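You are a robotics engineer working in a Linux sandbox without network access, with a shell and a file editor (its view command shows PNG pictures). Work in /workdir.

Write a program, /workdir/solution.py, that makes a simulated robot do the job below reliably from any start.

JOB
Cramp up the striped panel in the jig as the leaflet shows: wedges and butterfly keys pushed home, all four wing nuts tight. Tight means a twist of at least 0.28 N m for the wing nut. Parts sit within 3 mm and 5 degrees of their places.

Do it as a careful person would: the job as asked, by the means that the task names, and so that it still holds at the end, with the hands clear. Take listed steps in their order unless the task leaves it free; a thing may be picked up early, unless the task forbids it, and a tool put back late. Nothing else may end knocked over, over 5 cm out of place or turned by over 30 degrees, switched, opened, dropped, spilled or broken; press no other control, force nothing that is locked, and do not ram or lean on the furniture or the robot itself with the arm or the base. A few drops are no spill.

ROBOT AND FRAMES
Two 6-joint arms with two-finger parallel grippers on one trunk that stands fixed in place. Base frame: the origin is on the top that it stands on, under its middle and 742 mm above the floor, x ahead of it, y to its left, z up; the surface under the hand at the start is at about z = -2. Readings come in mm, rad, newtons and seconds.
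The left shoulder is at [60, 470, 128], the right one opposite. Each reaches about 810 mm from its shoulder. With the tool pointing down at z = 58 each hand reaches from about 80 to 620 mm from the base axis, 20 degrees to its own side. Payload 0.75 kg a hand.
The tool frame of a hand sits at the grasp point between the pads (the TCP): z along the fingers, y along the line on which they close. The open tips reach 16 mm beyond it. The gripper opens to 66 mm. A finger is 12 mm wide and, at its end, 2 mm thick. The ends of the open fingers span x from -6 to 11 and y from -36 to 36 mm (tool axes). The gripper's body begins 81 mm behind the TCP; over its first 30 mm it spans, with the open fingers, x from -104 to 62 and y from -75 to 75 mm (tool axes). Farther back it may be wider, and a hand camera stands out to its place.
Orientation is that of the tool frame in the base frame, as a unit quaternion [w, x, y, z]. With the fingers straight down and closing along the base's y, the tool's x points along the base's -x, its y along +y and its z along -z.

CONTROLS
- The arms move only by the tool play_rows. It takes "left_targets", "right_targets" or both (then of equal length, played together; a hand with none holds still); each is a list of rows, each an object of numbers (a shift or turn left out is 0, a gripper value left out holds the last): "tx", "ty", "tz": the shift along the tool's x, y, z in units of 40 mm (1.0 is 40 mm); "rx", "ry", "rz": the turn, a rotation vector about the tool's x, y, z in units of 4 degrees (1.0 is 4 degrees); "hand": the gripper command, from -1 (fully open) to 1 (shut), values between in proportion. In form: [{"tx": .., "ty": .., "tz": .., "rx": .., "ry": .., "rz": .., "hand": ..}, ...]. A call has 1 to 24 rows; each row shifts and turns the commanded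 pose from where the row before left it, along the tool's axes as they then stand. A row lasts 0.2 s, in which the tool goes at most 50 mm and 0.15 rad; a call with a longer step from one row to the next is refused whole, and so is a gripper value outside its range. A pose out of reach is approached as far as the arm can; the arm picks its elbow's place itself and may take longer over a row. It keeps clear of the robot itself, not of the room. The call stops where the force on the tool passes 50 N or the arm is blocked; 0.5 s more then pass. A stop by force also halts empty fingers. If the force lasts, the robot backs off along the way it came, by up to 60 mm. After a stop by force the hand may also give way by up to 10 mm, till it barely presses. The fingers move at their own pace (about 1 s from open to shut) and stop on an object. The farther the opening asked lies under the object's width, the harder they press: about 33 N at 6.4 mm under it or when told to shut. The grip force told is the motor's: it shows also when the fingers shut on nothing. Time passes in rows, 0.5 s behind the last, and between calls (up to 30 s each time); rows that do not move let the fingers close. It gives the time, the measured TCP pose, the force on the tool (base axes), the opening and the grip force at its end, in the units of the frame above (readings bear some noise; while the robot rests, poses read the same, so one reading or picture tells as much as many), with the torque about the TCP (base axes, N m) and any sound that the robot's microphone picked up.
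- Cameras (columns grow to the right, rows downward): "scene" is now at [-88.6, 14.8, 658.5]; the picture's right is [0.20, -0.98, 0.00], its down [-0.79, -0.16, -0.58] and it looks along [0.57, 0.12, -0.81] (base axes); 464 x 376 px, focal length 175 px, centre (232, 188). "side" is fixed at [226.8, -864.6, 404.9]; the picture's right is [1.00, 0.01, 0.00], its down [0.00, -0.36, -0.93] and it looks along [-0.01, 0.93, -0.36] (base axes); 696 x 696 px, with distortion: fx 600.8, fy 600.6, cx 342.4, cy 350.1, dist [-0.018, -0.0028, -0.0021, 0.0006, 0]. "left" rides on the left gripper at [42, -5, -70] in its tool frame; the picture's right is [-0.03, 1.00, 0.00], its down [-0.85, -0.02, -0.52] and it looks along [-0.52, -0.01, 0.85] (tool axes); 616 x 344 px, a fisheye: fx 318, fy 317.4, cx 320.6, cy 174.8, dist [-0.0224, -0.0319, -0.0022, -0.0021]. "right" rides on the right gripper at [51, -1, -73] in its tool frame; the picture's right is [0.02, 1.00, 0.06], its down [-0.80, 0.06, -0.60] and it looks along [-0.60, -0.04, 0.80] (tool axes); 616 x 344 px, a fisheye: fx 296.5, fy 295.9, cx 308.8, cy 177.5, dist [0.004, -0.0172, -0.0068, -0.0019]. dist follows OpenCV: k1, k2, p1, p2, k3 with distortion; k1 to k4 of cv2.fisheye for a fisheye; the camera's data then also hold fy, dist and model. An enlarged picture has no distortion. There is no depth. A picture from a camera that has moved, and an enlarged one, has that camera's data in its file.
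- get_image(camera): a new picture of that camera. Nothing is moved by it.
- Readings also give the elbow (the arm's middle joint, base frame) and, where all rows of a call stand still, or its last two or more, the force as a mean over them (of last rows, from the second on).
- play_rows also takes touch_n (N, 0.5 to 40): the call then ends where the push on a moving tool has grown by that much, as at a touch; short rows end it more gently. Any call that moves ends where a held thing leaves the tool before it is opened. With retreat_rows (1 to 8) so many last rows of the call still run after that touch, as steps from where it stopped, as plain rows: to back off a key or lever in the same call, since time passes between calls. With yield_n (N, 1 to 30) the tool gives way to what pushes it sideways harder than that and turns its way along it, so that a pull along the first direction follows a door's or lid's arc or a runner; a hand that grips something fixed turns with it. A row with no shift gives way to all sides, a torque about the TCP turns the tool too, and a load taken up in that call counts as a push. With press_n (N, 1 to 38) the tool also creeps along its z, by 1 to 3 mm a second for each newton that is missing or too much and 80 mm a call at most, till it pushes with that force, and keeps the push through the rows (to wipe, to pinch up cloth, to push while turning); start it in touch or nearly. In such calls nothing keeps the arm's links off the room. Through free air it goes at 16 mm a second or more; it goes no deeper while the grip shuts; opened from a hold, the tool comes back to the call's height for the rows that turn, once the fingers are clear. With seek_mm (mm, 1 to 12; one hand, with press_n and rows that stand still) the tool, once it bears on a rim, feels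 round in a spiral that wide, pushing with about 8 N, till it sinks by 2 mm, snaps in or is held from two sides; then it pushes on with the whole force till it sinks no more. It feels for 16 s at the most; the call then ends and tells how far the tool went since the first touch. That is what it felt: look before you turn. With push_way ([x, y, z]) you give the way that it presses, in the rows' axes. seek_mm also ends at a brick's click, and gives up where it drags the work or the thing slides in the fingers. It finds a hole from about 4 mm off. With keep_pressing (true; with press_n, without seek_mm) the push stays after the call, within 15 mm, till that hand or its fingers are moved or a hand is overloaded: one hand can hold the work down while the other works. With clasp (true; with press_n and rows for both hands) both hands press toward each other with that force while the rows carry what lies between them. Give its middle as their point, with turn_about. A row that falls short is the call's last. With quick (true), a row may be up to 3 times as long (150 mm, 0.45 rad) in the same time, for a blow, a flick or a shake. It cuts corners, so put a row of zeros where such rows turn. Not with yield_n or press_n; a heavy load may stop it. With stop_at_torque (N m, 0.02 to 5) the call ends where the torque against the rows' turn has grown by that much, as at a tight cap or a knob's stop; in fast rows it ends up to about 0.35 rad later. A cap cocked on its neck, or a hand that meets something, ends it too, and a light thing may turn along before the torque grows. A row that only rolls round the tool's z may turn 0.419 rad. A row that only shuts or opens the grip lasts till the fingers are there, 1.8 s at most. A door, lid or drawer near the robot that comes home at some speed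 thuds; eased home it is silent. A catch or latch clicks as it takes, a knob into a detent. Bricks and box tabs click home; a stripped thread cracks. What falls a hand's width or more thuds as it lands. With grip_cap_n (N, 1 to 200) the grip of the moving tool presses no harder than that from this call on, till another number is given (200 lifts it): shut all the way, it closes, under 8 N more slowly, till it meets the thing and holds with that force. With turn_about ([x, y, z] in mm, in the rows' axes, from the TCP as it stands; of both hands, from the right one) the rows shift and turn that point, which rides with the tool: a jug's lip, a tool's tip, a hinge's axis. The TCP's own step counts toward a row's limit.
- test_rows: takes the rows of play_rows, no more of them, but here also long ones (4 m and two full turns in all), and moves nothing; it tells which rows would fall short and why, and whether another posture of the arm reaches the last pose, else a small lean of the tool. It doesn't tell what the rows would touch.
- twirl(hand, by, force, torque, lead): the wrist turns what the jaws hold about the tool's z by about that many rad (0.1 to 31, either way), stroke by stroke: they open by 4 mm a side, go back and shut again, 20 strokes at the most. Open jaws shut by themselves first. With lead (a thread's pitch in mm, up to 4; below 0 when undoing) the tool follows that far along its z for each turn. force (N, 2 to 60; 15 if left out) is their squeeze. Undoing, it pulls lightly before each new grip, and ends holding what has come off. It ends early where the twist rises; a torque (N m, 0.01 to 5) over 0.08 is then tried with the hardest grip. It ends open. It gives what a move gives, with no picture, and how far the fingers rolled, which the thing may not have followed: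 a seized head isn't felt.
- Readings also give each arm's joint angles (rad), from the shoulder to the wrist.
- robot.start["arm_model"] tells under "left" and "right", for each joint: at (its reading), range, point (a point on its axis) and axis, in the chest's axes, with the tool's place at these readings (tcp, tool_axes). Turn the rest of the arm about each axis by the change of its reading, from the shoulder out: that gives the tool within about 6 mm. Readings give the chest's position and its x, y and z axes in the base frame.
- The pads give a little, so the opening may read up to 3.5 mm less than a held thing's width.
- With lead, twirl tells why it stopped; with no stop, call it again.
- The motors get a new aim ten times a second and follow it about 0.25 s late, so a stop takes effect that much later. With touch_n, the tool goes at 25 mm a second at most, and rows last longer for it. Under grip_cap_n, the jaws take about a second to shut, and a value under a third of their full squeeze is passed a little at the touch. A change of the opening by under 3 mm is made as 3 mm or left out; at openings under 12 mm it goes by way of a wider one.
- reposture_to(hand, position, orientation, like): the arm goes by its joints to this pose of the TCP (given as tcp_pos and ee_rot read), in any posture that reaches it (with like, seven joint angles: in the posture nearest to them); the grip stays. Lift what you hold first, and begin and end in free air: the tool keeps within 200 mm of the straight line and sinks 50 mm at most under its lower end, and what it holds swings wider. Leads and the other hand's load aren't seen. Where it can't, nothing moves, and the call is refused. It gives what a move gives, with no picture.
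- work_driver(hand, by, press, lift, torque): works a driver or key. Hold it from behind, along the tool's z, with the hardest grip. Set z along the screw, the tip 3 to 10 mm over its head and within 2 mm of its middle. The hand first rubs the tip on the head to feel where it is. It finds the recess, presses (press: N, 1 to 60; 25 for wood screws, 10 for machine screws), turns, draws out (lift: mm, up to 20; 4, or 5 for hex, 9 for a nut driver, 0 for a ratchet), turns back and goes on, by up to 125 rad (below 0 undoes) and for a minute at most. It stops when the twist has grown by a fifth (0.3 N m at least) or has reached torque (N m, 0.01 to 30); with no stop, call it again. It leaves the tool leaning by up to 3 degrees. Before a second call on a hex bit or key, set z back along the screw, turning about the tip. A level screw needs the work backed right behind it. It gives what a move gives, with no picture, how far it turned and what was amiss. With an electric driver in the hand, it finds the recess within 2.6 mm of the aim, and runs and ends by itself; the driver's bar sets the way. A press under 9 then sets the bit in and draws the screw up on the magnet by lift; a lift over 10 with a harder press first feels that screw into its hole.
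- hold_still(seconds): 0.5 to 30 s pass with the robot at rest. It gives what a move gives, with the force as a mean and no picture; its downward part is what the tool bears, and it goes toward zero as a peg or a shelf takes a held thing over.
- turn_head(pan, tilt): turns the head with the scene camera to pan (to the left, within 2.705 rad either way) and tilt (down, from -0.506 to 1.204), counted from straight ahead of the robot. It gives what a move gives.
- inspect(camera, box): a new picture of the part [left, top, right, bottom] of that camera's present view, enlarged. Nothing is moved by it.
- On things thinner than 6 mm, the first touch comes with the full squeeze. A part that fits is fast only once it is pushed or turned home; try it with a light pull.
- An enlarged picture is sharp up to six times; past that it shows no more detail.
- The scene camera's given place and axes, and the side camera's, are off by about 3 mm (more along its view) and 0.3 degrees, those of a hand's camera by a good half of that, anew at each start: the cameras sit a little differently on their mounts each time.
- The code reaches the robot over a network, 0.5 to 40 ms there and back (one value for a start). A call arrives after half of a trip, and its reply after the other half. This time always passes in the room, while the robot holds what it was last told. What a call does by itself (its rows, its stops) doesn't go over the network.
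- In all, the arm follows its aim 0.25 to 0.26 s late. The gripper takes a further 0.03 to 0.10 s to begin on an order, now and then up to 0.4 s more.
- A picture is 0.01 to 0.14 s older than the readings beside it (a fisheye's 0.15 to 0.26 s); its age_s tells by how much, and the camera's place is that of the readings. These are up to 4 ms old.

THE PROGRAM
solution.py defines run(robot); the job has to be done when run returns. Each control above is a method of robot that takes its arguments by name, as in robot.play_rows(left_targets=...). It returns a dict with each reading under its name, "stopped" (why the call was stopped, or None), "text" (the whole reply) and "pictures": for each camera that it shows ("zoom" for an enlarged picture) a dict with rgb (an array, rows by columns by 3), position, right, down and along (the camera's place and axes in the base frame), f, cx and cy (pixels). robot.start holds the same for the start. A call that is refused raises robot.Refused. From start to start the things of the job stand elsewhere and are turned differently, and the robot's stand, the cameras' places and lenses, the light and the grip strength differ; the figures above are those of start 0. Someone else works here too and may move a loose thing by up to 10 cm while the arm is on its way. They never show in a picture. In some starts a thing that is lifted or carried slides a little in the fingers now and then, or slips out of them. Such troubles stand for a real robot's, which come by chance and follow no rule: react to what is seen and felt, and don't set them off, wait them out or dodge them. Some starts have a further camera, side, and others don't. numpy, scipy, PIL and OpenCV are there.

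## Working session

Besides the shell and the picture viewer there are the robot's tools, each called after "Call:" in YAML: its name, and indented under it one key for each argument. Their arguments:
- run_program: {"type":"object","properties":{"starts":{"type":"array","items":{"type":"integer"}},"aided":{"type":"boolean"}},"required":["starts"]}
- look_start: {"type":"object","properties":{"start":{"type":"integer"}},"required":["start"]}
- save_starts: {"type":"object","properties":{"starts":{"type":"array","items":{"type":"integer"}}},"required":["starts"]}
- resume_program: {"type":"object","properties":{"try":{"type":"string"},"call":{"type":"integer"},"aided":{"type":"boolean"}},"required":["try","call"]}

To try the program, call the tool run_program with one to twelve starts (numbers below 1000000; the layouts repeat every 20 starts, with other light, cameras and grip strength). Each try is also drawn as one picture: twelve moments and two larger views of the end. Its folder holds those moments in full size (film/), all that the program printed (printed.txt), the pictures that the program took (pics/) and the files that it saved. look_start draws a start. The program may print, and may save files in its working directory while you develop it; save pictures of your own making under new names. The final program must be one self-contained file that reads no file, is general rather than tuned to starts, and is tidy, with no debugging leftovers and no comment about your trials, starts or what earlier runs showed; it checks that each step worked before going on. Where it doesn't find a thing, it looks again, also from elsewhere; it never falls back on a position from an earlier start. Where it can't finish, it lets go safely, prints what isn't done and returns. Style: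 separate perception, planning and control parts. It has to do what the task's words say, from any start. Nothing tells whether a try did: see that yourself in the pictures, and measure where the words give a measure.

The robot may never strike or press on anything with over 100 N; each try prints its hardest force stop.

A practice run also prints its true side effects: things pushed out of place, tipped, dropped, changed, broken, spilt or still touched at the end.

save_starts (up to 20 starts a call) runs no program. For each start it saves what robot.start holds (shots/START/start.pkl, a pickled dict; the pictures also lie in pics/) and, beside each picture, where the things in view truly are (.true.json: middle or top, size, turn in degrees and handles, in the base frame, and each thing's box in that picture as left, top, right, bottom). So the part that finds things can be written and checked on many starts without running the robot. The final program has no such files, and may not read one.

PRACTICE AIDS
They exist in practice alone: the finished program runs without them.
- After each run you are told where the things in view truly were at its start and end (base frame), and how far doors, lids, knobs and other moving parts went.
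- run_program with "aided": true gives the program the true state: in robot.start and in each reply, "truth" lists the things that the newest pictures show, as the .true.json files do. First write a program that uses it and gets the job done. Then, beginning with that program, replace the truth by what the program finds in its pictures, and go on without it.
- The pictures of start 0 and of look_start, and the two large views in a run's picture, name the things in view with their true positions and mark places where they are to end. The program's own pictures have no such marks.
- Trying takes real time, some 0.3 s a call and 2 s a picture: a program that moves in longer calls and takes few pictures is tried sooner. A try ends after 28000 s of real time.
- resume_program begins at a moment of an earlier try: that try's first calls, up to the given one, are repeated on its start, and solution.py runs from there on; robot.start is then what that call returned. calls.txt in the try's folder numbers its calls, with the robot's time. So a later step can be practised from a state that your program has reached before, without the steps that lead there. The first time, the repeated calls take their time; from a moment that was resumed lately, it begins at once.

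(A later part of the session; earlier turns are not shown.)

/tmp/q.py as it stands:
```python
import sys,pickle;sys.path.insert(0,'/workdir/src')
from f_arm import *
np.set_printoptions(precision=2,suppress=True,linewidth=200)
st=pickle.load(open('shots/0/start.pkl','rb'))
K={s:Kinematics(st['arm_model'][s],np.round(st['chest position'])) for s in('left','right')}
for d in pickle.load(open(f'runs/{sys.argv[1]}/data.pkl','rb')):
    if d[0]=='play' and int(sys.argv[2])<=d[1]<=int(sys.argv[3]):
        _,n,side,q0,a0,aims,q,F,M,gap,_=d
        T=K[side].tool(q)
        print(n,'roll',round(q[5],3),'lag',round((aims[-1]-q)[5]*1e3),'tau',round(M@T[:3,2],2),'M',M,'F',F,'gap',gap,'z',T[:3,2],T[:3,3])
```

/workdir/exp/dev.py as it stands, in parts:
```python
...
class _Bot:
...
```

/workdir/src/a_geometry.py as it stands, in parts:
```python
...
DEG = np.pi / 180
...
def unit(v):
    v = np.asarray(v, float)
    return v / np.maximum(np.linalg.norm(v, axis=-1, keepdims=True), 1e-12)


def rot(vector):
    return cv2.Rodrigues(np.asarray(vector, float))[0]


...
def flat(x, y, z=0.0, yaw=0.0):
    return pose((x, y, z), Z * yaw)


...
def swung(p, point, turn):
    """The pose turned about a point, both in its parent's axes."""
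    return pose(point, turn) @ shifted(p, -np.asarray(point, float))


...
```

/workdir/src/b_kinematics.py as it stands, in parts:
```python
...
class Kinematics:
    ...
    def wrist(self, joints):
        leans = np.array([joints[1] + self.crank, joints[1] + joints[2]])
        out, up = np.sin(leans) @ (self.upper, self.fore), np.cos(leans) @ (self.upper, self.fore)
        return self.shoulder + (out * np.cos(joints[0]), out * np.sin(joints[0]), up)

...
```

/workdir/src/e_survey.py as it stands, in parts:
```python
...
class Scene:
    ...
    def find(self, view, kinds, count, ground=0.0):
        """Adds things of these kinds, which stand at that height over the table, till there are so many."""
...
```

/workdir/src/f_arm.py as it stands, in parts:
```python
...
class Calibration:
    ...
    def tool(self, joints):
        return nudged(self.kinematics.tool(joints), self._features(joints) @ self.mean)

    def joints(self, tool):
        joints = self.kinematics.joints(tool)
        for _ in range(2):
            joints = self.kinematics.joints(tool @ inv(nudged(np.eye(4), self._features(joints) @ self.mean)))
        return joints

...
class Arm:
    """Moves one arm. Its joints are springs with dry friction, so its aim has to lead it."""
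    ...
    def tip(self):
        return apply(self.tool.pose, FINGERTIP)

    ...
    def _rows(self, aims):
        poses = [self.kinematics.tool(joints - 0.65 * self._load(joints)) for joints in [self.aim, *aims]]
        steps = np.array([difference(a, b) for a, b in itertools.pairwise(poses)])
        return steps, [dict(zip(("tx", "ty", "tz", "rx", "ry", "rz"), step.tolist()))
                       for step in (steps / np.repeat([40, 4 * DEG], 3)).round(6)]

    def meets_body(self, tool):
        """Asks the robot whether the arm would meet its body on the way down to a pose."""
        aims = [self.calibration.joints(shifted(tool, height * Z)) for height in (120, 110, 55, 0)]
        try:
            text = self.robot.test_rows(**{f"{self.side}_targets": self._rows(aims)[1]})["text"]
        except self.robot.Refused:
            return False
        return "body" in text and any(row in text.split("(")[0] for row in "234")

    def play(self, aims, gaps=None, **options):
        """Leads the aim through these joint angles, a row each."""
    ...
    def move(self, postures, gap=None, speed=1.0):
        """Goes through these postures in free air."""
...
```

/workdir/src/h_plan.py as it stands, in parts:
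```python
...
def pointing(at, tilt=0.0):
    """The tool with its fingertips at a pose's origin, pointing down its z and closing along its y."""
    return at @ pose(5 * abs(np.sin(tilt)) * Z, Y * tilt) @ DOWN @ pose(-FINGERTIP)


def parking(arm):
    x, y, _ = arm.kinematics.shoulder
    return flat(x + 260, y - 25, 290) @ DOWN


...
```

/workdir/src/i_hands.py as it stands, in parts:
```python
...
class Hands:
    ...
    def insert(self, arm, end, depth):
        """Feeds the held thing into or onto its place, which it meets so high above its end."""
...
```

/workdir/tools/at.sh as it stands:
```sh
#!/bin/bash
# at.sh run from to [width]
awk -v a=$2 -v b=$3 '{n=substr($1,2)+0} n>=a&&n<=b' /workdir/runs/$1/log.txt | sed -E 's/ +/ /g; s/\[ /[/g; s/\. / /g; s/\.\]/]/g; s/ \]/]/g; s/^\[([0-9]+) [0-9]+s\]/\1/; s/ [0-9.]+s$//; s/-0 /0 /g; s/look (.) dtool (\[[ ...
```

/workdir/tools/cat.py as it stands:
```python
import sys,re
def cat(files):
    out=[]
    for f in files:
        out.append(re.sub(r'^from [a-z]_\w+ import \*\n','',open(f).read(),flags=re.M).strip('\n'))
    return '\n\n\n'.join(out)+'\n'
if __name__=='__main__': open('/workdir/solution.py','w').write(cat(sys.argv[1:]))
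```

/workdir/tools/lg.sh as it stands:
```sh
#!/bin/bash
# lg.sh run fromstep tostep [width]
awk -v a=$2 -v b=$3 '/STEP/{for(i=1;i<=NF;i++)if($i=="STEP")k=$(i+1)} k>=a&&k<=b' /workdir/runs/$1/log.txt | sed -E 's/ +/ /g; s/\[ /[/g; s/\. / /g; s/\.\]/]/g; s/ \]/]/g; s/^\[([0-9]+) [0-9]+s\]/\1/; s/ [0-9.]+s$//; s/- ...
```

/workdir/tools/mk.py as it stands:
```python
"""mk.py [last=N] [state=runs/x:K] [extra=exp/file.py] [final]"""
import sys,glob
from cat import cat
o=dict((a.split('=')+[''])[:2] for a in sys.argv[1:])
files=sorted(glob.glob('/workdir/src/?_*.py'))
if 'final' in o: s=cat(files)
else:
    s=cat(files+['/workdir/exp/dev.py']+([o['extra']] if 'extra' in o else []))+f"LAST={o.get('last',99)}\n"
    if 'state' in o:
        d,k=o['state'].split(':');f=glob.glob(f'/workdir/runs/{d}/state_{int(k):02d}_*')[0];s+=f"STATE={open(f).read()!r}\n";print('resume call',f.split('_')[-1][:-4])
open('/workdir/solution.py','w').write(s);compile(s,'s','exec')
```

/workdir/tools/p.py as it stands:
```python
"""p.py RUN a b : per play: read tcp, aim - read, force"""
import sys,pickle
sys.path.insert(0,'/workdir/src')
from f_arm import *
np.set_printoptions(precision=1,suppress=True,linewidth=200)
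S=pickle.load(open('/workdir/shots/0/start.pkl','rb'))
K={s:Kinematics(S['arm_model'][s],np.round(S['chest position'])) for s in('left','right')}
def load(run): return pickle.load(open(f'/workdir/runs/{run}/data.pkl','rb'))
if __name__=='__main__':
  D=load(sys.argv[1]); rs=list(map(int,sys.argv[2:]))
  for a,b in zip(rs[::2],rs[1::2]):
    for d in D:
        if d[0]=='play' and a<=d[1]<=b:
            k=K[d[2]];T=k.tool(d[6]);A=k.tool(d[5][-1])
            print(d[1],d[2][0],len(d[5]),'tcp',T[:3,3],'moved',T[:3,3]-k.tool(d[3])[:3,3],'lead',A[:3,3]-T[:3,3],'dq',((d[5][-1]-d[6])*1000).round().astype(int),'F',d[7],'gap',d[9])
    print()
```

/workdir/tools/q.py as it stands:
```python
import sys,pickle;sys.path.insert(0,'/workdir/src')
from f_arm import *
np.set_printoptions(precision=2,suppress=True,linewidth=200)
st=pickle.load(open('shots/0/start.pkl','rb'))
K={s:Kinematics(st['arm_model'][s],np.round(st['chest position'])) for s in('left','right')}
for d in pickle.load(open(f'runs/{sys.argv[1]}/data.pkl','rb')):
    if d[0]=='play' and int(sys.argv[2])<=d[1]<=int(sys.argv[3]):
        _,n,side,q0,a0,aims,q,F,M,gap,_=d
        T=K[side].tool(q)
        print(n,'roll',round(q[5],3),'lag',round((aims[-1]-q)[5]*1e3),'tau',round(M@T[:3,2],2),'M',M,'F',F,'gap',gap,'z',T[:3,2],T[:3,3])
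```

```bash
cd /workdir && python tools/p.py 033_start110 749 753; python tools/q.py 033_start110 751 753; grep -h "force on the tool" runs/033_start110/log.txt | head -1 | cut -c1-700; python tools/p.py 033_start101 175 181; python tools/show.py 033_start101 177 174
```

```text
749 r 2 tcp [ 415.7 -218.1  103.9] moved [-1.7 -1.   0.1] lead [ 0.   0.4 -2. ] dq [ 1  3  3 -1 -6  3] F [-3.7 -1.5 -1.5] gap 36.2
751 r 2 tcp [ 416.8 -217.2  104. ] moved [1.1 0.9 0.1] lead [-0.9 -0.2 -2.1] dq [ 1  3  2  0  0 -5] F [-6.5 -4.8 -0.1] gap 36.2
752 r 6 tcp [ 416.5 -217.5  100.5] moved [-0.3 -0.3 -3.5] lead [ -2.8  -2.6 -12.4] dq [ -1  14  22   0 -16 -10] F [-0.9 -0.5  0.5] gap 36.2
753 r 3 tcp [ 418.2 -217.   106.1] moved [1.7 0.5 5.7] lead [1.1 1.4 8.2] dq [  0 -17  -3   3  -3   1] F [ 0.6  0.  -6.1] gap 36.2

751 roll -1.772 lag -5 tau -0.11 M [0.   0.13 0.1 ] F [-6.5 -4.8 -0.1] gap 36.2 z [-0.   -0.05 -1.  ] [ 416.83 -217.19  103.97]
752 roll -1.778 lag -10 tau 0.1 M [ 0.03 -0.06 -0.1 ] F [-0.9 -0.5  0.5] gap 36.2 z [-0.01 -0.04 -1.  ] [ 416.55 -217.49  100.47]
753 roll -1.778 lag 1 tau -0.02 M [ 0.13 -0.04  0.02] F [ 0.6  0.  -6.1] gap 36.2 z [-0.   -0.04 -1.  ] [ 418.23 -216.99  106.14]
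[752 1094s] TEXT ['stopped in row 4 (right hand): the force on the tool passed its limit at 50 N (the readings are from after the stop); the commanded pose is now the measured one'] stopped in row 4 (right hand): the force on the tool passed its limit at 50 N (the readings are from after the stop); the commanded pose is now the measured one
176 r 38 tcp [ 408.4 -101.3   82.4] moved [32.1  3.9 -7.3] lead [ 2.1 -1.7 -6.1] dq [-6 14 -4  1  1 -8] F [-8.7 -7.9 -1.1] gap 0.0
178 r 5 tcp [ 412.3 -101.5   54.6] moved [  4.   -0.2 -27.8] lead [  0.1  -4.1 -12.6] dq [ -5  17  14  -3 -13  -3] F [-0.4  0.   9. ] gap 0.0
179 r 2 tcp [ 412.3 -101.4   54.6] moved [-0.   0.1 -0. ] lead [ -0.2  -2.2 -10.4] dq [-3 19  2  1 -2  4] F [-5.1 -4.4 10.3] gap 0.0
180 r 2 tcp [ 412.3 -101.4   54.5] moved [ 0.   0.  -0.1] lead [ -0.4  -2.1 -10.3] dq [-2 19  2 -2 -1  5] F [-4.2 -3.8 17.2] gap 0.0
181 r 2 tcp [ 412.3 -101.4   54.5] moved [ 0.  0. -0.] lead [ -0.6  -2.2 -10.3] dq [-1 17  5 -2 -4  2] F [-12.3 -12.9  18.3] gap 0.0
```

View /workdir/view/a.png

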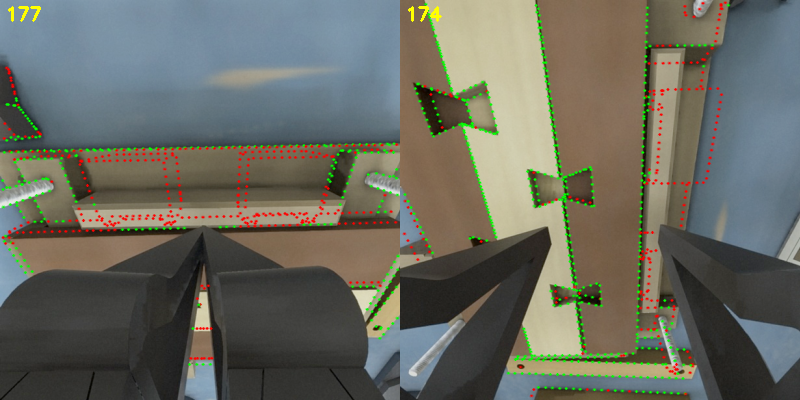

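```bash
cd /workdir && tools/at.sh 033_start107 940 966 150 | grep -v " way "; python tools/p.py 033_start107 958 961; tools/at.sh 033_start111 1290 1325 170 | grep -v " way "; tools/at.sh 033_start102 1222 1236 170;  python tools/show.py 033_start111 1304 1324 raw; cp view/a.png view/b.png; python tools/show.py 033_start111 1304 1324; python - <<'E'
import cv2,numpy as np
a=cv2.imread('/workdir/view/a.png');b=cv2.imread('/workdir/view/b.png');cv2.imwrite('/workdir/view/a.png',np.vstack([a,b]))
E
```

```text
940 gap 0 -> 39.1 33.0 N
942 r [-0.2 0 -0.1 0 0.1 -0] jig 0.00/0 held 0.85/160 [0 0.2 0 0 -0.2 -0.5] injig [-68.6 -361 37.3 0 -0.1 86.6]
945 r [0.5 0 0.2 0 -0.1 0] jig 0.76/430 held 0.83/156 [-0.1 -0.7 0.3 -0.4 0.2 0.1] injig [104.7 -110.2 114.8 -0.2 0.3 -134.8]
946 settle 1 True [0 0.3 0.3] [0.4 -0.1 -0.4] bend 1.23
947 r [-0.2 0 0 0 0 -0] jig 0.75/414 held 0.85/160 [0.1 0.2 0.1 0.1 0 -0] injig [105.9 -111.8 94.1 0.3 0.2 -134.6]
947 settle 0 True [-0.1 0.2 0.3] [0.3 -0.1 -0.3] bend 1.23
948 bear [0 0 -4] off [0 -0.2 -0.6] [-0.2 0.2 0.2] F [-1.1 -1.9 5.8] gap 39.1
949 bear [0 0 -4] off [0 0.3 -0.4] [0.1 0 -0.1] F [-7.8 -6.4 3.2] gap 39.1
950 bear [0 0 4] off [0 0 -2.8] [-0.1 0 0.2] F [-3.5 -2.1 -15.4] gap 39.1
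951 bear [0 0 -1] off [0.1 0 0] [-0.1 0.1 0.1] F [3 1.6 3.8] gap 39.1
952 gap 46.1 -> 46.2 0.1 N
954 r [0.2 0.1 0.1 0 0 -0] jig 0.73/665 nut 0.84/120 [0 -0.1 0.2 -0.1 0.1 -0.6] injig [106 -111.9 88.3 0.1 0.1 -175.7]
954 CHECK nut [0 0.1 6.1] 0.1
954 STEP 25 start_nut [('nut', array([-106., -112]))] real 1079
954 HOP nut [213 -483 8] right cost 1.4 to [188 -168 92] True
956 r [0.2 -0.3 0.3 0 0 -0] jig 0.00/0 nut 0.74/108 [0 0 0 0 0 0] injig [-72.1 -412.5 9.8 0 0 30]
957 settle 1 True [0.1 0.1 -0] [-0.1 0 -0.1] bend 2.38
958 r [-0.1 -0.1 -0.1 0 0 0] jig 0.00/0 nut 0.80/133 [0 0.1 0 0 0 0.1] injig [-72.2 -412.3 9.8 0 0 30.1]
965 settle 7 False [0.9 -0.2 12.8] [-0.2 0.1 0.3] bend 2.4
965 TROUBLE the fingers don't get round the nut
959 r 5 tcp [ 221.9 -487.6   44.7] moved [  0.7  -0.2 -10. ] lead [ -2.9   2.  -14.8] dq [  9  45  30   6 -64 -18] F [ 0.1 -0.8  4.2] gap 54.1
960 r 4 tcp [ 221.9 -487.6   44.7] moved [0. 0. 0.] lead [ -3.    2.  -14.9] dq [  9  44  30   6 -64 -18] F [-0.1 -1.   3.8] gap 54.1
961 r 4 tcp [ 221.9 -487.6   44.7] moved [0. 0. 0.] lead [ -3.    2.  -14.9] dq [  8  44  30   6 -64 -18] F [ 0.9 -0.4  4.9] gap 54.1

1296 gap 52.8 -> 52.9 0.0 N
1296 STROKE 6.28 True lean 3 -0.90:-0.07 -0.62:0.09 -0.51:0.15 -0.40:0.16 -0.16:0.19 0.09:0.19 0.34:0.26 0.45:0.28 0.56:0.33 0.67:0.34 0.77:0.37 0.53:-0.10 F 9.0 gap 21.4
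1298 r [-0.2 0.2 0.4 0.1 0 0] jig 0.88/456 nut 0.80/113 [0 0 -0.2 -0.1 0.2 1.6] injig [106 -111.9 82.1 0.1 -0.1 49.6]
1298 CHECK nut [0 0.1 -0.4] 0.1
1298 STEP 32 snug_up [('nut', array([-106., 112]))] real 1833
1301 l [0.2 -0.1 0.4 0 -0.1 0] jig 0.66/466
1302 settle 1 True [-0.9 -0.1 0.2] [-0.4 0.2 0.4] bend 1.55
1303 settle 1 True [0.1 0.1 0.3] [0 0 -0.1] bend 1.6
1304 l [-0.3 0.4 -0.1 0.1 -0.1 -0] jig 0.63/489 nut 0.29/145 [0 0 0 0 0 0] injig [-106 112 82.4 -0.1 -0.1 74.4]
1304 TROUBLE a nut is not to be seen on its stud
1321 l [0.1 -0.1 0.4 0.1 -0.1 0] jig 0.66/468
1322 settle 1 True [0.3 -0.4 -0.1] [0.2 -0.1 -0.2] bend 1.56
1323 settle 1 True [0 0.2 0.2] [-0.1 -0.1 -0.1] bend 1.6
1324 l [-0.3 0.1 0 0 -0.1 -0] jig 0.64/493 nut 0.30/147 [0 0 0 0 0 0] injig [-106 112 82.4 -0.1 -0.1 74.4]
1324 TROUBLE a nut is not to be seen on its stud
1223 settle 2 True [-1.6 0.9 1.5] [-0.6 -0.1 -0.2] bend 0.8
1224 l [-0.1 -0.2 0.1 -0.1 0 0] jig 0.86/396 nut 0.83/138 [0 0.1 -0.1 0.1 -0.1 -1.4] injig [106 111.8 86.3 0.1 0 -168.7]
1227 settle 3 False [0.4 -1.2 0.3] [-0.3 -0.6 -0.3] bend 0.8
1228 gap 20.9 -> 21.1 0.1 N
1231 gap 52.0 -> 51.8 0.0 N
1231 STROKE 19.3 False lean 10 -0.74:0.03 2.73:0.13 2.47:-0.08 F 10.0 gap 20.4
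1234 settle 2 True [-0.1 -0.8 0.8] [-0.2 -0.2 -0.3] bend 0.8
1235 l [-0.1 -0.1 0.1 0 0 0] jig 0.90/416 nut 0.39/139 [0 0 0 0 0 0] injig [106 111.8 85.8 0 -0.1 17.1]
1235 TROUBLE a nut is not to be seen on its stud
1236 way l [[320, 445, 290]]
```

View /workdir/view/a.png

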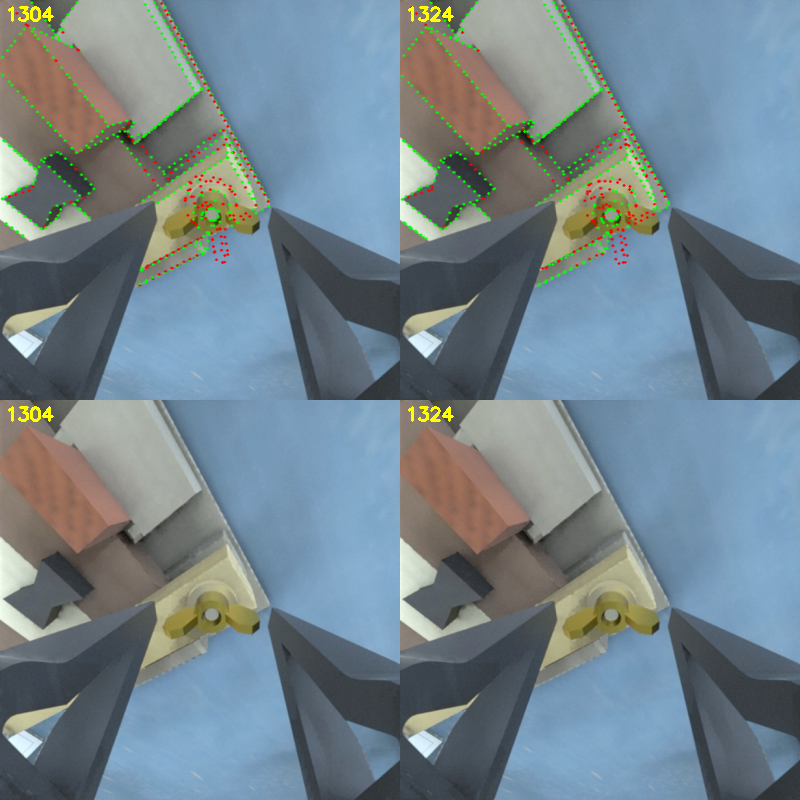

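```bash
cd /workdir && tools/lg.sh 033_start111 27 27 200 | grep -E "STROKE|nut" | tail -6; tools/at.sh 033_start102 1240 1275 170 | grep -E "nut|STROKE"; tools/at.sh 033_start110 405 470 150 | grep -v " way " | grep -vE "settle|gap" | tail -32
```

```text
1035 STROKE 8.5 False lean 1 -0.82:-0.16 2.73:0.12 2.48:-0.11 F 10.0 gap 21.0
1038 l jig 0.69/613 nut 0.82/146 [0 0 -0.1 0 0.1 -2.1] injig [-106 111.9 83.6 0 0 11.2]
1046 STROKE 5.05 False lean 1 -0.87:-0.00 1.95:0.14 2.20:0.14 2.46:0.17 2.70:0.17 2.73:0.14 2.49:-0.16 F 10.0 gap 21.0
1049 l jig 0.70/604 nut 0.80/147 [0 0 0 0 0 1.5] injig [-106 111.9 83 0.1 -0.1 -168.6]
1063 STROKE 2.02 False lean 0 -0.80:-0.12 -0.52:0.08 -0.41:0.14 -0.30:0.12 -0.05:0.10 0.20:0.11 0.45:0.17 0.69:0.13 0.95:0.09 1.19:0.14 1.44:0.11 1.64:0.11 1.39:-0.04 F 10.0 gap 21.0
1065 l jig 0.65/441 nut 0.82/138 [0 0 -0.3 -0.1 -0.1 -2.4] injig [-106 112 82.4 -0.1 -0.1 74.4]
1255 l [0 0.1 0 0 -0.1 0] jig 0.86/405 nut 0.43/139 [0.1 0 -0.3 -0.1 0.2 -6.6] injig [106.1 111.8 85.5 -0.2 0.1 10.6]
1261 STROKE 14.75 False lean 10 -0.73:-0.07 2.73:0.15 2.47:-0.11 F 17.0 gap 21.1
1264 l [0 -0.1 0.2 0 0 0] jig 0.86/406 nut 0.87/145 [0 -0.1 0.2 -0.1 0.2 -0.7] injig [106.1 111.9 85.1 0.1 -0.1 -162.9]
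1268 STROKE 12.96 False lean 9 -0.85:-0.10 2.73:0.13 2.48:-0.11 F 13.0 gap 21.1
1272 l [-0.2 0 0 0 0 -0] jig 0.87/404 nut 0.87/141 [0 0 0 0 0 -4.1] injig [106 111.9 84.5 -0.1 -0.1 13]
407 l [-0.2 0.3 -0.2 0 0 0] jig 0.85/245 held 0.60/120 [-0.6 -0.2 0.1 0.4 0.4 -0.1] injig [-26.9 64.3 53.9 -0.3 0.7 89.9]
411 l [0.1 -0.1 0.1 0 0 -0] jig 0.88/245 held 0.62/118 [0.2 0.1 0 0.1 0 0.1] injig [-26.6 64.4 53.8 -0.3 0.4 89.7]
414 l [0.1 -0.1 0.2 0 0.1 -0] jig 0.88/299 held 0.56/111 [0.1 0.1 -0.1 -0.1 0.7 -0.2] injig [-26.4 64.2 60.9 -0.7 1 89.7]
422 l [-0.1 0.2 -0.1 0 0 0] jig 0.82/257 held 0.77/122 [-0.2 -0.3 0.6 -0.2 0.2 -0] injig [-26.2 68.2 58.1 0.2 0 89.9]
425 l [0 0.1 0.1 0 0 -0] jig 0.88/255 held 0.60/120 [0 -0.2 -0.3 0 -0.7 0.1] injig [-25.8 65.2 56.5 0.4 0.1 90.4]
429 l [0 -0.2 -0.1 0 0 -0] jig 0.86/239 held 0.60/113 [-0.5 0.3 0 0 1.8 0] injig [-26.2 65.4 51.4 -1.5 1.3 89.8]
439 l [-0.2 0 0.1 0 0.2 -0] jig 0.83/340 key 0.53/99 [0 -0.2 2.4 0.1 0.1 -0.1] injig [-25.8 67.1 47.4 -0.1 -0.1 89.9]
439 CHECK key [0.1 1.7 3.2] 0.1
441 l [-0.3 -0.3 0.3 0 -0.1 -0] jig 0.81/488
446 l [0.1 -0.1 0 0 0 -0] jig 0.82/469 key 0.53/65 [0.3 -0.1 2.7 0 0.2 -0.1] injig [-25.7 67.5 46.9 -0.2 0 89.8]
446 CHECK key [0.2 2 2.7] 0.2
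448 l [-0.2 0 0 0 0 0] jig 0.80/496
454 l [0 -0.1 -0.2 0 0 -0] jig 0.81/482 key 0.55/64 [0.1 0.1 2.5 -0.1 0 0.1] injig [-25.8 67.3 46.7 -0.3 -0.1 89.4]
454 CHECK key [0.1 1.8 2.5] 0.3
454 TROUBLE the key does not go home
```

```bash
cd /workdir && for s in 104 109; do tools/lg.sh 033_start$s 30 41 900 | grep -E "STROKE|STEP" | sed -E 's/^[0-9]+ STEP ([0-9]+) ([a-z_]+).*array\(\[([^]]*)\].*/\1 \2 \3/; s/^[0-9]+ STROKE [0-9.]+ //; s/-?[0-9.]+:0?//g; s/ gap.*//' | awk '/^[0-9]/{printf "\n%s | ",$0;next}{printf "%s; ",$0}'; done; python tools/p.py 033_start100 85 86
```

```text
30 snug_up -106., -112 | True lean 0 .10 .09 .15 .20 .14 .14 .11 .12 .17 .19 .19 .21 .25 .31 .35 .36 -0.16 F 9.0; 
31 snug_up 106., -112 | True lean 0 .16 .10 .11 .28 .30 .34 .36 .42 -0.14 F 10.0; 
32 snug_up -106., 112 | True lean 0 -0.08 .12 .10 .16 .11 .16 .17 .14 .18 .23 .30 .30 .34 .41 -0.08 F 10.0; 
33 snug_up 106., 112 | True lean 9 -0.09 .05 .06 .30 .31 .38 .06 F 18.0; 
34 tighten 106., 112 | True lean 10 .02 .10 .12 .36 .40 .43 .51 .62 .66 .70 .77 .83 .97 -0.02 F 19.0; 
35 tighten -106., 112 | True lean 0 .05 .08 .11 1.10 -0.10 F 6.0; 
36 tighten 106., -112 | True lean 0 .02 .13 .12 .39 .48 .55 .63 .74 .81 .97 -0.03 F 12.0; 
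37 tighten -106., -112 | True lean 0 -0.07 .13 .22 .78 .94 .07 F 4.0; 
38 tighten 106., 112 | True lean 9 .05 .18 .17 .89 1.07 .07 F 17.0; 
39 tighten -106., 112 | True lean 0 .06 .10 .08 1.17 .11 F 9.0; 
40 tighten 106., -112 | True lean 0 .09 .12 .14 1.01 -0.12 F 9.0; 
41 tighten -106., -112 | True lean 0 .07 .15 .16 .95 -0.18 F 5.0; 
30 snug_up -106., -112 | False lean 0 -0.01 .06 .11 .15 .19 .10 .13 .13 .15 .14 .10 .14 .15 .07 .11 .11 -0.07 F 8.0; True lean 0 .15 .06 .11 .12 .16 .13 .07 .09 .15 .42 -0.07 F 5.0; 
31 snug_up 106., -112 | True lean 0 -0.02 .06 .07 .22 .24 .19 .22 .32 .36 .36 .01 F 10.0; 
32 snug_up -106., 112 | True lean 1 .09 .07 .06 .35 .33 .51 -0.10 F 3.0; 
33 snug_up 106., 112 | True lean 6 .07 .08 .13 .55 .04 F 12.0; 
34 tighten 106., 112 | True lean 6 .02 .06 .12 .63 .76 .83 1.09 .05 F 11.0; 
35 tighten -106., 112 | True lean 1 -0.06 .05 .08 .42 .62 .71 .85 .87 1.08 .01 F 9.0; 
36 tighten 106., -112 | True lean 0 .07 .10 .15 .45 .52 .63 .75 .91 .01 F 7.0; 
37 tighten -106., -112 | True lean 0 -0.03 .04 .06 .72 .84 1.06 .02 F 8.0; 
38 tighten 106., 112 | True lean 7 -0.03 .10 .05 .51 1.12 -0.01 F 9.0; 
39 tighten -106., 112 | True lean 0 -0.07 .10 .07 1.03 -0.02 F 4.0; 
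40 tighten 106., -112 | True lean 0 .03 .05 .11 .98 .01 F 5.0; 
41 tighten -106., -112 | True lean 1 -0.02 .03 .16 .73 1.15 -0.06 F 8.0; 85 l 6 tcp [209.1 450.   78.2] moved [-0.3  0.1 -0.3] lead [-17.2   6.  -39.8] dq [ -47   81  119   34 -153 -193] F [ 6.5 -1.3  0.7] gap 64.1
86 l 6 tcp [209.1 450.   78.2] moved [0. 0. 0.] lead [-17.1   6.  -39.8] dq [ -47   81  118   34 -153 -193] F [ 6.2 -1.4  1.5] gap 64.1
```

```bash
cd /workdir && cat > /tmp/b.py <<'E'
import sys; sys.path.insert(0,'/workdir/tools')
from p import *
np.set_printoptions(precision=2,suppress=True,linewidth=200)
def show(tag,k,q):
    T=k.tool(q); u=unit((T[:3,3]-k.shoulder)*(1,1,0)); B=np.array([u,np.cross(Z,u),Z])
    w=k.wrist(q)-k.shoulder
    print(tag,'q',q,'tcp',B@(T[:3,3]-k.shoulder*(1,1,0)),'x',B@T[:3,0],'z',B@T[:3,2],'wrist r,z',round(np.hypot(*w[:2])),round(w[2]))
for run,c in (('033_start107',960),('033_start107',988),('033_start107',1018),('033_start107',1044),('033_start100',86),('033_start100',66),('023_start0',60)):
    for d in load(run):
        if d[0]=='play' and d[1]==c: show(f'{run[-3:]} {c}',K[d[2]],d[6]); show('    aim',K[d[2]],d[5][-1])
import glob
for r in sorted(glob.glob('/workdir/runs/033_*')):
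    P=[d for d in load(r.split('/')[-1]) if d[0]=='play']
    d=max(P,key=lambda d:d[6][2]); show(r[-3:]+' ok '+str(d[1]),K[d[2]],d[6])
E
python /tmp/b.py; grep -A3 "STEP 1 " runs/033_start108/log.txt | cut -c1-330; grep -c "in reach" runs/033_start108/log.txt; python tools/show.py 033_start102 1235 1255
```

```text
107 960 q [-0.32 -0.33  2.59  0.2   1.04  0.72] tcp [162.9   -0.    44.67] x [-0.49  0.84  0.23] z [-0.12  0.2  -0.97] wrist r,z 190 111
    aim q [-0.31 -0.28  2.62  0.2   0.98  0.7 ] tcp [159.75  -0.    29.81] x [-0.49  0.84  0.23] z [-0.12  0.2  -0.97] wrist r,z 189 96
107 988 q [-0.3  -0.38  2.59  0.2   1.09 -2.4 ] tcp [158.9   -0.    55.61] x [ 0.47 -0.85 -0.23] z [-0.11  0.2  -0.97] wrist r,z 185 122
    aim q [-0.3  -0.3   2.63  0.21  0.98 -2.43] tcp [156.8    0.    31.32] x [ 0.47 -0.85 -0.24] z [-0.12  0.2  -0.97] wrist r,z 185 97
107 1018 q [-0.32 -0.33  2.59  0.2   1.05  0.72] tcp [162.54   0.    45.38] x [-0.5   0.84  0.23] z [-0.12  0.2  -0.97] wrist r,z 190 112
    aim q [-0.31 -0.28  2.62  0.2   0.98  0.7 ] tcp [159.92  -0.    29.97] x [-0.49  0.84  0.23] z [-0.12  0.2  -0.97] wrist r,z 189 96
107 1044 q [-0.3  -0.37  2.59  0.2   1.09 -2.4 ] tcp [159.77  -0.    54.33] x [ 0.46 -0.85 -0.23] z [-0.11  0.21 -0.97] wrist r,z 186 121
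    aim q [-0.3  -0.3   2.63  0.21  0.98 -2.43] tcp [156.88  -0.    31.31] x [ 0.47 -0.85 -0.24] z [-0.12  0.2  -0.97] wrist r,z 185 97
100 86 q [-0.48 -0.35  2.52  0.27  1.3  -2.24] tcp [150.41   0.    78.17] x [ 0.17 -0.91 -0.38] z [-0.2   0.34 -0.92] wrist r,z 202 134
    aim q [-0.53 -0.27  2.63  0.3   1.15 -2.44] tcp [132.68  -0.    38.4 ] x [ 0.22 -0.88 -0.42] z [-0.19  0.39 -0.9 ] wrist r,z 188 91
100 66 q [-0.47 -0.31  2.43  0.17  1.23  0.72] tcp [182.54   0.    82.27] x [-0.54  0.8   0.26] z [-0.17  0.2  -0.97] wrist r,z 220 147
    aim q [-0.42 -0.42  2.59  0.21  1.21  0.9 ] tcp [140.84  -0.    66.04] x [-0.26  0.92  0.29] z [-0.16  0.25 -0.95] wrist r,z 180 129
rt0 60 q [-0.44 -0.35  2.49  0.19  1.22  1.05] tcp [169.17   0.    77.14] x [-0.21  0.95  0.25] z [-0.16  0.22 -0.96] wrist r,z 206 141
    aim q [-0.4  -0.43  2.6   0.22  1.21  0.91] tcp [139.97  -0.    67.18] x [-0.24  0.93  0.28] z [-0.15  0.26 -0.96] wrist r,z 177 130
100 ok 85 q [-0.48 -0.35  2.52  0.27  1.3  -2.24] tcp [150.41   0.    78.17] x [ 0.17 -0.91 -0.38] z [-0.2   0.34 -0.92] wrist r,z 202 134
101 ok 27 q [-1.29 -0.11  2.46 -0.16  0.54 -2.78] tcp [289.34   0.    27.81] x [ 0.95 -0.17  0.26] z [ 0.25 -0.07 -0.96] wrist r,z 239 93
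102 ok 86 q [-0.68 -0.12  2.49 -0.34  0.58 -2.15] tcp [277.62   0.    25.38] x [ 0.8  -0.53  0.28] z [ 0.23 -0.15 -0.96] wrist r,z 233 89
103 ok 774 q [ 0.04 -0.32  2.63 -0.07  0.92 -0.66] tcp [166.29  -0.    31.39] x [-0.71 -0.7   0.1 ] z [-0.08 -0.06 -0.99] wrist r,z 183 102
104 ok 71 q [-1.1  -0.23  2.61 -0.31  0.46 -2.37] tcp [260.    -0.    28.71] x [ 0.87 -0.37  0.34] z [ 0.32 -0.1  -0.94] wrist r,z 197 89
105 ok 32 q [-1.47 -0.07  2.45  0.16  0.97  0.55] tcp [207.96   0.    21.24] x [-0.69  0.68  0.24] z [-0.18  0.15 -0.97] wrist r,z 246 87
106 ok 863 q [ 0.18 -0.29  2.63 -0.09  0.9  -0.41] tcp [170.68   0.    26.49] x [-0.85 -0.51  0.11] z [-0.08 -0.07 -0.99] wrist r,z 187 97
107 ok 940 q [ 0.19 -0.29  2.6   0.05  0.94  0.3 ] tcp [171.89  -0.    31.77] x [-0.92  0.37  0.11] z [-0.1   0.05 -0.99] wrist r,z 193 102
108 ok 32 q [-0.14 -0.22  2.57  0.    0.76 -1.72] tcp [212.05   0.    24.15] x [ 0.15 -0.99  0.  ] z [ 0.03  0.   -1.  ] wrist r,z 205 96
109 ok 947 q [ 0.01 -0.29  2.63 -0.16  0.95 -0.83] tcp [163.26   0.    28.85] x [-0.46 -0.87  0.18] z [-0.11 -0.15 -0.98] wrist r,z 187 97
110 ok 737 q [-0.03 -0.13  2.48 -0.03  0.81 -1.01] tcp [230.52  -0.    22.78] x [-0.5  -0.86  0.03] z [-0.02 -0.02 -1.  ] wrist r,z 234 94
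111 ok 765 q [ 0.36 -0.15  2.5   0.06  0.8  -1.91] tcp [228.6   -0.    24.77] x [ 0.26 -0.96 -0.04] z [ 0.01  0.04 -1.  ] wrist r,z 228 96
[54 69s] STEP 1 lay_stave [('light stave', array([ 0., -0.]))] real 92
[58 69s] TROUBLE no hand can get at the light stave
[59 72s]  way l [[320, 445, 290]] 0.0s
[73 76s] TROUBLE no hand can get at the light stave
2
```

View /workdir/view/a.png

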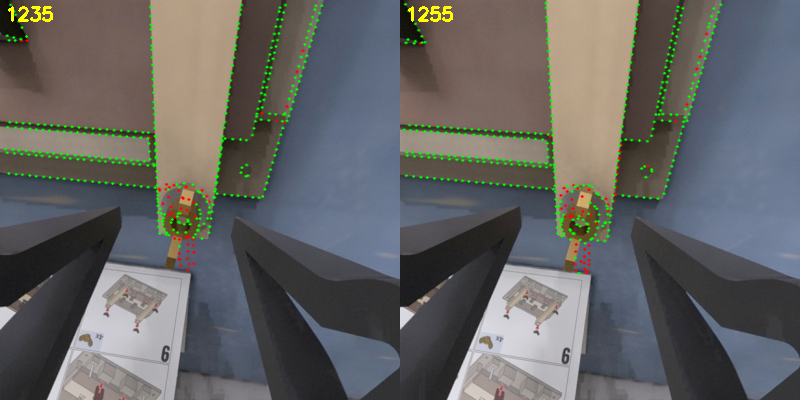

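```bash
cd /workdir && cat > exp/tr2.py <<'E'
def run(robot):
    global BOT; BOT = _Bot(robot)
    arm = Arm(robot, 'left'); right = Arm(robot, 'right')
    right.move([right.calibration.joints(parking(right))]); arm.move([arm.calibration.joints(parking(arm))], 66)
    f = open('res.txt', 'w'); c = arm.kinematics.shoulder * (1, 1, 0); out = []
    for az, yaw, lean, side, h in [(az, yaw, lean, side, 25) for az in (-0.4, -0.12, 0.3) for yaw in (np.pi / 2, -np.pi / 2) for lean, side in ((0, 0), (12, 0), (24, 0), (0, 15), (0, -15), (0, 30), (0, -30))] + [(-.12, yaw, lean, 0, 25) for yaw in (0, 0.8, -0.8) for lean in (0, 12, 24)]:
        u = rot(Z * az)[:, 0]
        def at(r, h=h):
            p = c + r * u + h * Z
            return swung(pointing(flat(*p, yaw)), p, (np.cross(Z, u) * lean + X * side) * DEG)
        try:
            arm.move([arm.kinematics.joints(at(215, 90)), arm.kinematics.joints(at(200, 45))], 66)
        except Trouble as e: print('pre', e, file=f)
        aims = [arm.kinematics.joints(at(r, max(h, r - 155))) for r in range(196, 103, -4)]
        t = robot.test_rows(left_targets=arm._rows(aims)[1])['text']; s = ''
        try: arm.play(aims)
        except Trouble as e: s = str(e)[25:95]
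        arm.aim = arm.joints.copy()
        print(az, round(yaw, 1), lean, side, 'r', round(np.linalg.norm((arm.tip - c)[:2])), round(arm.tip[2]), 'q', arm.joints.round(2), '|', t[28:34], t[t.find('('):][:70], '|', s, file=f, flush=True)
        out.append((arm.joints, t, s))
        try: arm.move([arm.kinematics.joints(at(200, 60)), arm.kinematics.joints(at(215, 90))], 66)
        except Trouble as e: print('post', e, file=f)
    pickle.dump(out, open('res.pkl', 'wb'))
E
python tools/mk.py extra=exp/tr2.py
```

```text
(no output)
```

Call:
run_program:
  starts: [103]

```text
start 103: the program ran to its end; ended at 433 s after 214 calls; force stops 5, the hardest at 56 N; side effects: none; picture: runs/034_start103/film.png
truly, at the start (base frame, mm): dark stave middle [154.0, 161.0, 10.0], turned -93.0 degrees; light stave middle [289.0, 321.0, 10.0], turned -76.0 degrees; dark stave middle [446.0, 258.0, 10.0], turned -102.0 degrees; butterfly key middle [486.0, 56.0, 12.0], turned -50.0 degrees; butterfly key middle [494.0, 130.0, 12.0], turned -80.0 degrees; butterfly key middle [593.0, 264.0, 12.0], turned -69.0 degrees; butterfly key middle [567.0, 174.0, 12.0], turned -88.0 degrees; clamping bar middle [412.0, -287.0, 12.0], turned 0.0 degrees; clamping bar middle [325.0, -370.0, 12.0], turned 7.0 degrees; red wedge middle [458.0, -481.0, 46.0], turned 84.0 degrees; red wedge middle [451.0, -548.0, 46.0], turned 84.0 degrees; thick washer middle [343.0, -469.0, 21.0], turned 77.0 degrees; thick washer middle [336.0, -536.0, 21.0], turned 75.0 degrees; thick washer middle [400.0, -476.0, 21.0], turned -89.0 degrees; thick washer middle [393.0, -542.0, 21.0], turned -77.0 degrees; wing nut middle [223.0, -478.0, 20.0], turned -49.0 degrees
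truly, at the end (base frame, mm): dark stave middle [153.0, 161.0, 10.0], turned -93.0 degrees; light stave middle [208.0, 328.0, 10.0], turned -82.0 degrees; dark stave middle [446.0, 258.0, 10.0], turned -102.0 degrees; butterfly key middle [486.0, 56.0, 12.0], turned -50.0 degrees; butterfly key middle [494.0, 130.0, 12.0], turned -80.0 degrees; butterfly key middle [593.0, 264.0, 12.0], turned -69.0 degrees; butterfly key middle [567.0, 174.0, 12.0], turned -88.0 degrees; clamping bar middle [412.0, -287.0, 12.0], turned 0.0 degrees; clamping bar middle [325.0, -370.0, 12.0], turned 7.0 degrees; red wedge middle [458.0, -481.0, 46.0], turned 84.0 degrees; red wedge middle [451.0, -548.0, 46.0], turned 84.0 degrees; thick washer middle [343.0, -469.0, 21.0], turned 77.0 degrees; thick washer middle [336.0, -536.0, 21.0], turned 75.0 degrees; thick washer middle [400.0, -476.0, 21.0], turned -89.0 degrees; thick washer middle [393.0, -542.0, 21.0], turned -77.0 degrees; wing nut middle [223.0, -478.0, 20.0], turned -49.0 degrees
```

```bash
cd /workdir && sed -E 's/the arm would //; s/stopped in //; s/\(left hand\): the arm was blocked//; s/ +/ /g; s/; short by.*\|/|/; s/ q \[[^]]*\]//' runs/034_start103/res.txt | cut -c1-130
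```

```text
-0.4 1.6 0 0 r 180 26 | row 8, (row 8: meet the robot's body| 
-0.4 1.6 12 0 r 167 27 | row 10 (row 10: meet the robot's body| 
-0.4 1.6 24 0 r 164 32 | row 14 (row 14: meet the robot's body| 
-0.4 1.6 0 15 r 173 25 | row 9, (row 9: meet the robot's body| 
-0.4 1.6 0 -15 r 183 26 | row 6, (row 6: meet the robot's body| 
-0.4 1.6 0 30 r 166 25 | row 10 (row 10: meet the robot's body| 
-0.4 1.6 0 -30 r 183 29 | row 5, (row 5: meet the robot's body| 
-0.4 -1.6 0 0 r 177 25 | row 7, (row 7: meet the robot's body| 
-0.4 -1.6 12 0 r 166 27 | row 11 (row 11: meet the robot's body| 
-0.4 -1.6 24 0 r 152 25 | row 14 (row 14: meet the robot's body| 
-0.4 -1.6 0 15 r 170 27 | row 10 (row 10: meet the robot's body| 
-0.4 -1.6 0 -15 r 182 26 | row 6, (row 6: meet the robot's body| 
-0.4 -1.6 0 30 r 161 26 | row 11 (row 11: meet the robot's body| 
-0.4 -1.6 0 -30 r 184 28 | row 6, (row 6: meet the robot's body| 
-0.12 1.6 0 0 r 168 27 | row 10 (row 10: meet the robot's body| 
-0.12 1.6 12 0 r 155 26 | row 13 (row 13: meet the robot's body| 
-0.12 1.6 24 0 r 143 25 | row 16 (row 16: meet the robot's body| 
-0.12 1.6 0 15 r 168 26 | row 10 (row 10: meet the robot's body| 
-0.12 1.6 0 -15 r 173 26 | row 9, (row 9: meet the robot's body| 
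-0.12 1.6 0 30 r 169 24 | row 10 (row 10: meet the robot's body| 
-0.12 1.6 0 -30 r 173 25 | row 8, (row 8: meet the robot's body| 
-0.12 -1.6 0 0 r 168 26 | row 10 (row 10: meet the robot's body| 
-0.12 -1.6 12 0 r 155 26 | row 13 (row 13: meet the robot's body| 
-0.12 -1.6 24 0 r 143 25 | row 16 (row 16: meet the robot's body| 
-0.12 -1.6 0 15 r 168 26 | row 10 (row 10: meet the robot's body| 
-0.12 -1.6 0 -15 r 172 25 | row 9, (row 9: meet the robot's body| 
-0.12 -1.6 0 30 r 168 25 | row 9, (row 9: meet the robot's body| 
-0.12 -1.6 0 -30 r 173 26 | row 8, (row 8: meet the robot's body| 
0.3 1.6 0 0 r 177 26 | row 8, (row 8: meet the robot's body| 
0.3 1.6 12 0 r 163 25 | row 11 (row 11: meet the robot's body| 
pre the left arm was stopped: row 4 (left hand): the force on the tool passed its limit at 56 N (the readings are from after the s
0.3 1.6 24 0 r 204 91 | row 14 (row 14: meet the robot's body| row 1 steps farther than a row can; nothing moved
0.3 1.6 0 15 r 178 26 | row 7, (row 7: meet the robot's body| 
pre the left arm was stopped: row 7 (left hand): the force on the tool passed its limit at 50 N (the readings are from after the s
0.3 1.6 0 -15 r 207 90 | row 8, (row 8: meet the robot's body| row 1 steps farther than a row can; nothing moved
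post the left arm was stopped: row 5 (left hand): the force on the tool passed its limit at 50 N (the readings are from after the 
0.3 1.6 0 30 r 178 26 | row 7, (row 7: meet the robot's body| 
pre the left arm was stopped: row 11 (left hand): the force on the tool passed its limit at 56 N (the readings are from after the 
0.3 1.6 0 -30 r 196 88 | row 10 (row 10: meet the robot's body| row 1 steps farther than a row can; nothing moved
post the left arm was stopped: row 5 (left hand): the force on the tool passed its limit at 50 N (the readings are from after the 
0.3 -1.6 0 0 r 177 26 | row 8, (row 8: meet the robot's body| 
0.3 -1.6 12 0 r 164 24 | row 11 (row 11: meet the robot's body| 
0.3 -1.6 24 0 r 150 25 | row 14 (row 14: meet the robot's body| 
0.3 -1.6 0 15 r 177 26 | row 8, (row 8: meet the robot's body| 
0.3 -1.6 0 -15 r 175 26 | row 8, (row 8: meet the robot's body| 
0.3 -1.6 0 30 r 178 25 | row 7, (row 7: meet the robot's body| 
pre the left arm was stopped: row 13 (forearm on something outside); the commanded pose is now the measured one
0.3 -1.6 0 -30 r 196 50 | row 9, (row 9: meet the robot's body| row 3 (forearm on somethi
post the left arm was stopped: row 7 ; the commanded pose is now the measured one
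-0.12 0 0 0 r 132 27 | row 19 (row 19: meet the robot's body| 
-0.12 0 12 0 r 118 26 | row 22 (row 22: meet the robot's body| 
-0.12 0 24 0 r 115 25 | row 23 (row 23: meet the robot's body| 
-0.12 0.8 0 0 r 167 26 | row 10 (row 10: meet the robot's body| 
-0.12 0.8 12 0 r 150 26 | row 14 (row 14: meet the robot's body| 
-0.12 0.8 24 0 r 142 26 | row 18 (row 18: meet the robot's body| 
-0.12 -0.8 0 0 r 164 26 | row 11 (row 11: meet the robot's body| 
-0.12 -0.8 12 0 r 147 24 | row 15 (row 15: meet the robot's body| 
-0.12 -0.8 24 0 r 136 24 | row 18 (row 18: meet the robot's body| 
```

```bash
cd /workdir && tools/at.sh 033_start111 52 84 170 | grep -vE "settle"; python tools/p.py 033_start111 63 66; tools/at.sh 019_start2 96 110 170 | grep -v settle; python tools/p.py 019_start2 103 106; grep -h "held" runs/033_start*/log.txt | grep -v TEXT | sed -E 's/.*held ([0-9.\/]+) \[([^]]*)\].*/\2/' | awk '{m=0;for(i=1;i<=6;i++){v=$i<0?-$i:$i;if(v>m)m=v}; if(m>3)c++; n++} END{print c,n}'; for s in 102 103 104 107 109 110 111; do echo -n "$s: "; grep -h "held" runs/033_start$s/log.txt | grep -v TEXT | grep look | sed -E 's/^\[([0-9]+).*held ([0-9.\/]+) \[([^]]*)\].*/\1 \3/' | awk '{m=0;for(i=2;i<=7;i++){v=$i<0?-$i:$i;if(v>m)m=v}; if(m>3){$1=$1; printf "(%s) ",$0}}'; echo; done
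```

```text
53 bear [5 -0.3 0] off [-0.7 -0.1 -0.8] [-0.2 -0.4 0.3] F [-17.3 14 -1.4] gap 0.0
54 bear [0 0 0] off [0 1.1 -2.4] [0.4 -0.1 -0.1] F [8.6 -13.6 -1.5] gap 0.0
56 l [-0.7 0.1 -0.5 -0.1 0.1 0] jig 0.82/350 dark stave 0.78/362 [0.1 -0.1 0.2 0.1 0.2 0.2] injig [52.1 0.3 34 -0.5 -0.2 90]
56 CHECK dark stave [0 0.7 -0] 0.5
56 STEP 1 lay_stave [('light stave', array([0., -0]))] real 103
56 HOP light stave [346 371 -2] left cost 0.4 to [326 5 34] True
56 way l [[347, 5, 120], [345, 377, 120], [345, 377, 69]]
60 l [-0.2 -2 -1.2 0 0.1 -0.1] jig 0.00/0 light stave 0.94/346 [-0.7 0.3 0 0 0 0] injig [-11.5 349.3 0.2 0 0 107]
62 l [-0.1 -0.2 -0.4 0 0 -0] jig 0.00/0 light stave 0.95/385 [-0.1 0.1 0 0 0 0] injig [-11.5 349.2 0.2 0 0 107.1]
64 gap 0 -> 54.6 30.5 N
65 TEXT ['stopped in row 6 (left hand): the held thing left the tool; the commanded pose is now the measured one'] stopped in row 6 (left hand): the held thing left the t
65 TROUBLE the left arm was stopped: stopped in row 6 (left hand): the held thing left the tool; the commanded pose is now the measured one
66 way l [[320, 445, 290]]
80 HOP light stave [346 372 -2] left cost 0.4 to [326 5 34] True
80 way l [[347, 367, 69]]
82 l [-2 -0.4 0.2 0.1 0.1 -0.1] jig 0.74/478 light stave 0.92/356 [-0.4 0.7 0 0 0 0.2] injig [-11.8 350.4 0.2 0 0 107.1]
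84 l [-0.3 0 -0.1 0 0 -0] jig 0.75/318 light stave 0.94/387 [-0.2 -0.1 0 0 0 -0] injig [-11.7 350.3 0.2 0 0 107.1]
63 l 4 tcp [348.  377.4  22.1] moved [  1.4  -0.4 -13.2] lead [-4.2  0.1 -4.7] dq [-2  7 12 -4 -7  7] F [ 1.  -0.1  3.8] gap 65.7
64 l 2 tcp [348.2 377.3  21.8] moved [ 0.2 -0.1 -0.3] lead [-3.4  0.3 -3.4] dq [ 0  8  5 -3  3  5] F [5.7 0.5 7.4] gap 54.6
65 l 7 tcp [349.  376.2  48.4] moved [ 0.9 -1.1 26.6] lead [1.9 0.5 7.4] dq [ -1 -16 -11   9  18  -8] F [ 0.2 -0.9  0.8] gap 0.0
66 l 7 tcp [348.6 377.1  97.1] moved [-0.4  0.9 48.7] lead [ 2.4 -2.6  5.6] dq [ -3 -11  -8  -5   0  -1] F [ 0.6  1.  -4.9] gap 0.0

96 way l [[377, 257, 67]]
98 l [-1.6 -1.3 0.8 -0.3 -0.2 -0.2] jig 0.00/0 dark stave 0.87/334 [-0.3 0.6 0 0 0 0] injig [96 314.7 0.1 0 0 -85.8]
100 l [0 0 -0.5 -0.1 0 -0] jig 0.00/0 dark stave 0.89/379 [-0.1 0 -0.1 0 0 -0] injig [96 314.8 0.1 0 0 -85.9]
102 gap 0 -> 52.6 32.4 N
104 l [-0.1 -0.3 0.5 0 -0.1 -0] jig 0.00/0 held 0.86/362 [0.3 -0.1 0.2 0 0 0.2] injig [94.2 315.8 26.6 0.5 0.5 -85.8]
104 way l [[376, 257, 150], [264, -82, 150], [264, -82, 104]]
106 TEXT ['stopped in row 4 (left hand): the held thing left the tool; the commanded pose is now the measured one'] stopped in row 4 (left hand): the held thing left the 
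106 TROUBLE the left arm was stopped: stopped in row 4 (left hand): the held thing left the tool; the commanded pose is now the measured one
107 way l [[320, 445, 290]]
103 l 7 tcp [370.4 255.   52.8] moved [-1.7  1.  27.6] lead [ 3.4 -3.5  7.4] dq [ -1 -11 -11  -7   2   3] F [-0.1  0.2 -8.3] gap 52.6
106 l 28 tcp [267.1 -76.9 104.4] moved [-103.4 -332.    51.6] lead [ -4.9   0.5 -11.8] dq [-5 14 12 -8 -4 11] F [-3.2  8.7 -1.3] gap 0.0

29 663
102: (1153 0.3 -0.9 0.4 -3.4 0. 0.1) (1184 -0.1 0.9 0. 5.3 0. 0.) 
103: (324 0.8 -0.1 -3.2 -0.4 -2.9 0.2) (779 -0.2 -0.5 3.5 0.3 0.2 -0.1) 
104: 
107: (861 0.1 -0.4 3.4 -0.3 0.1 -0.) 
109: (865 -0.5 0.5 4.1 1.8 0.6 0.3) (928 -0.2 -0.1 6.4 0. 0.5 -0.3) 
110: 
111: (35 -0.1 1. -7.5 0.3 0.3 0.1) (804 0.4 -1. -0.4 -4.1 -0.3 0.1) (818 0.1 -1. -0. -3.7 -0.3 0.1) (827 0.1 -1. -0.1 -5.1 -0.3 0.1) 
```

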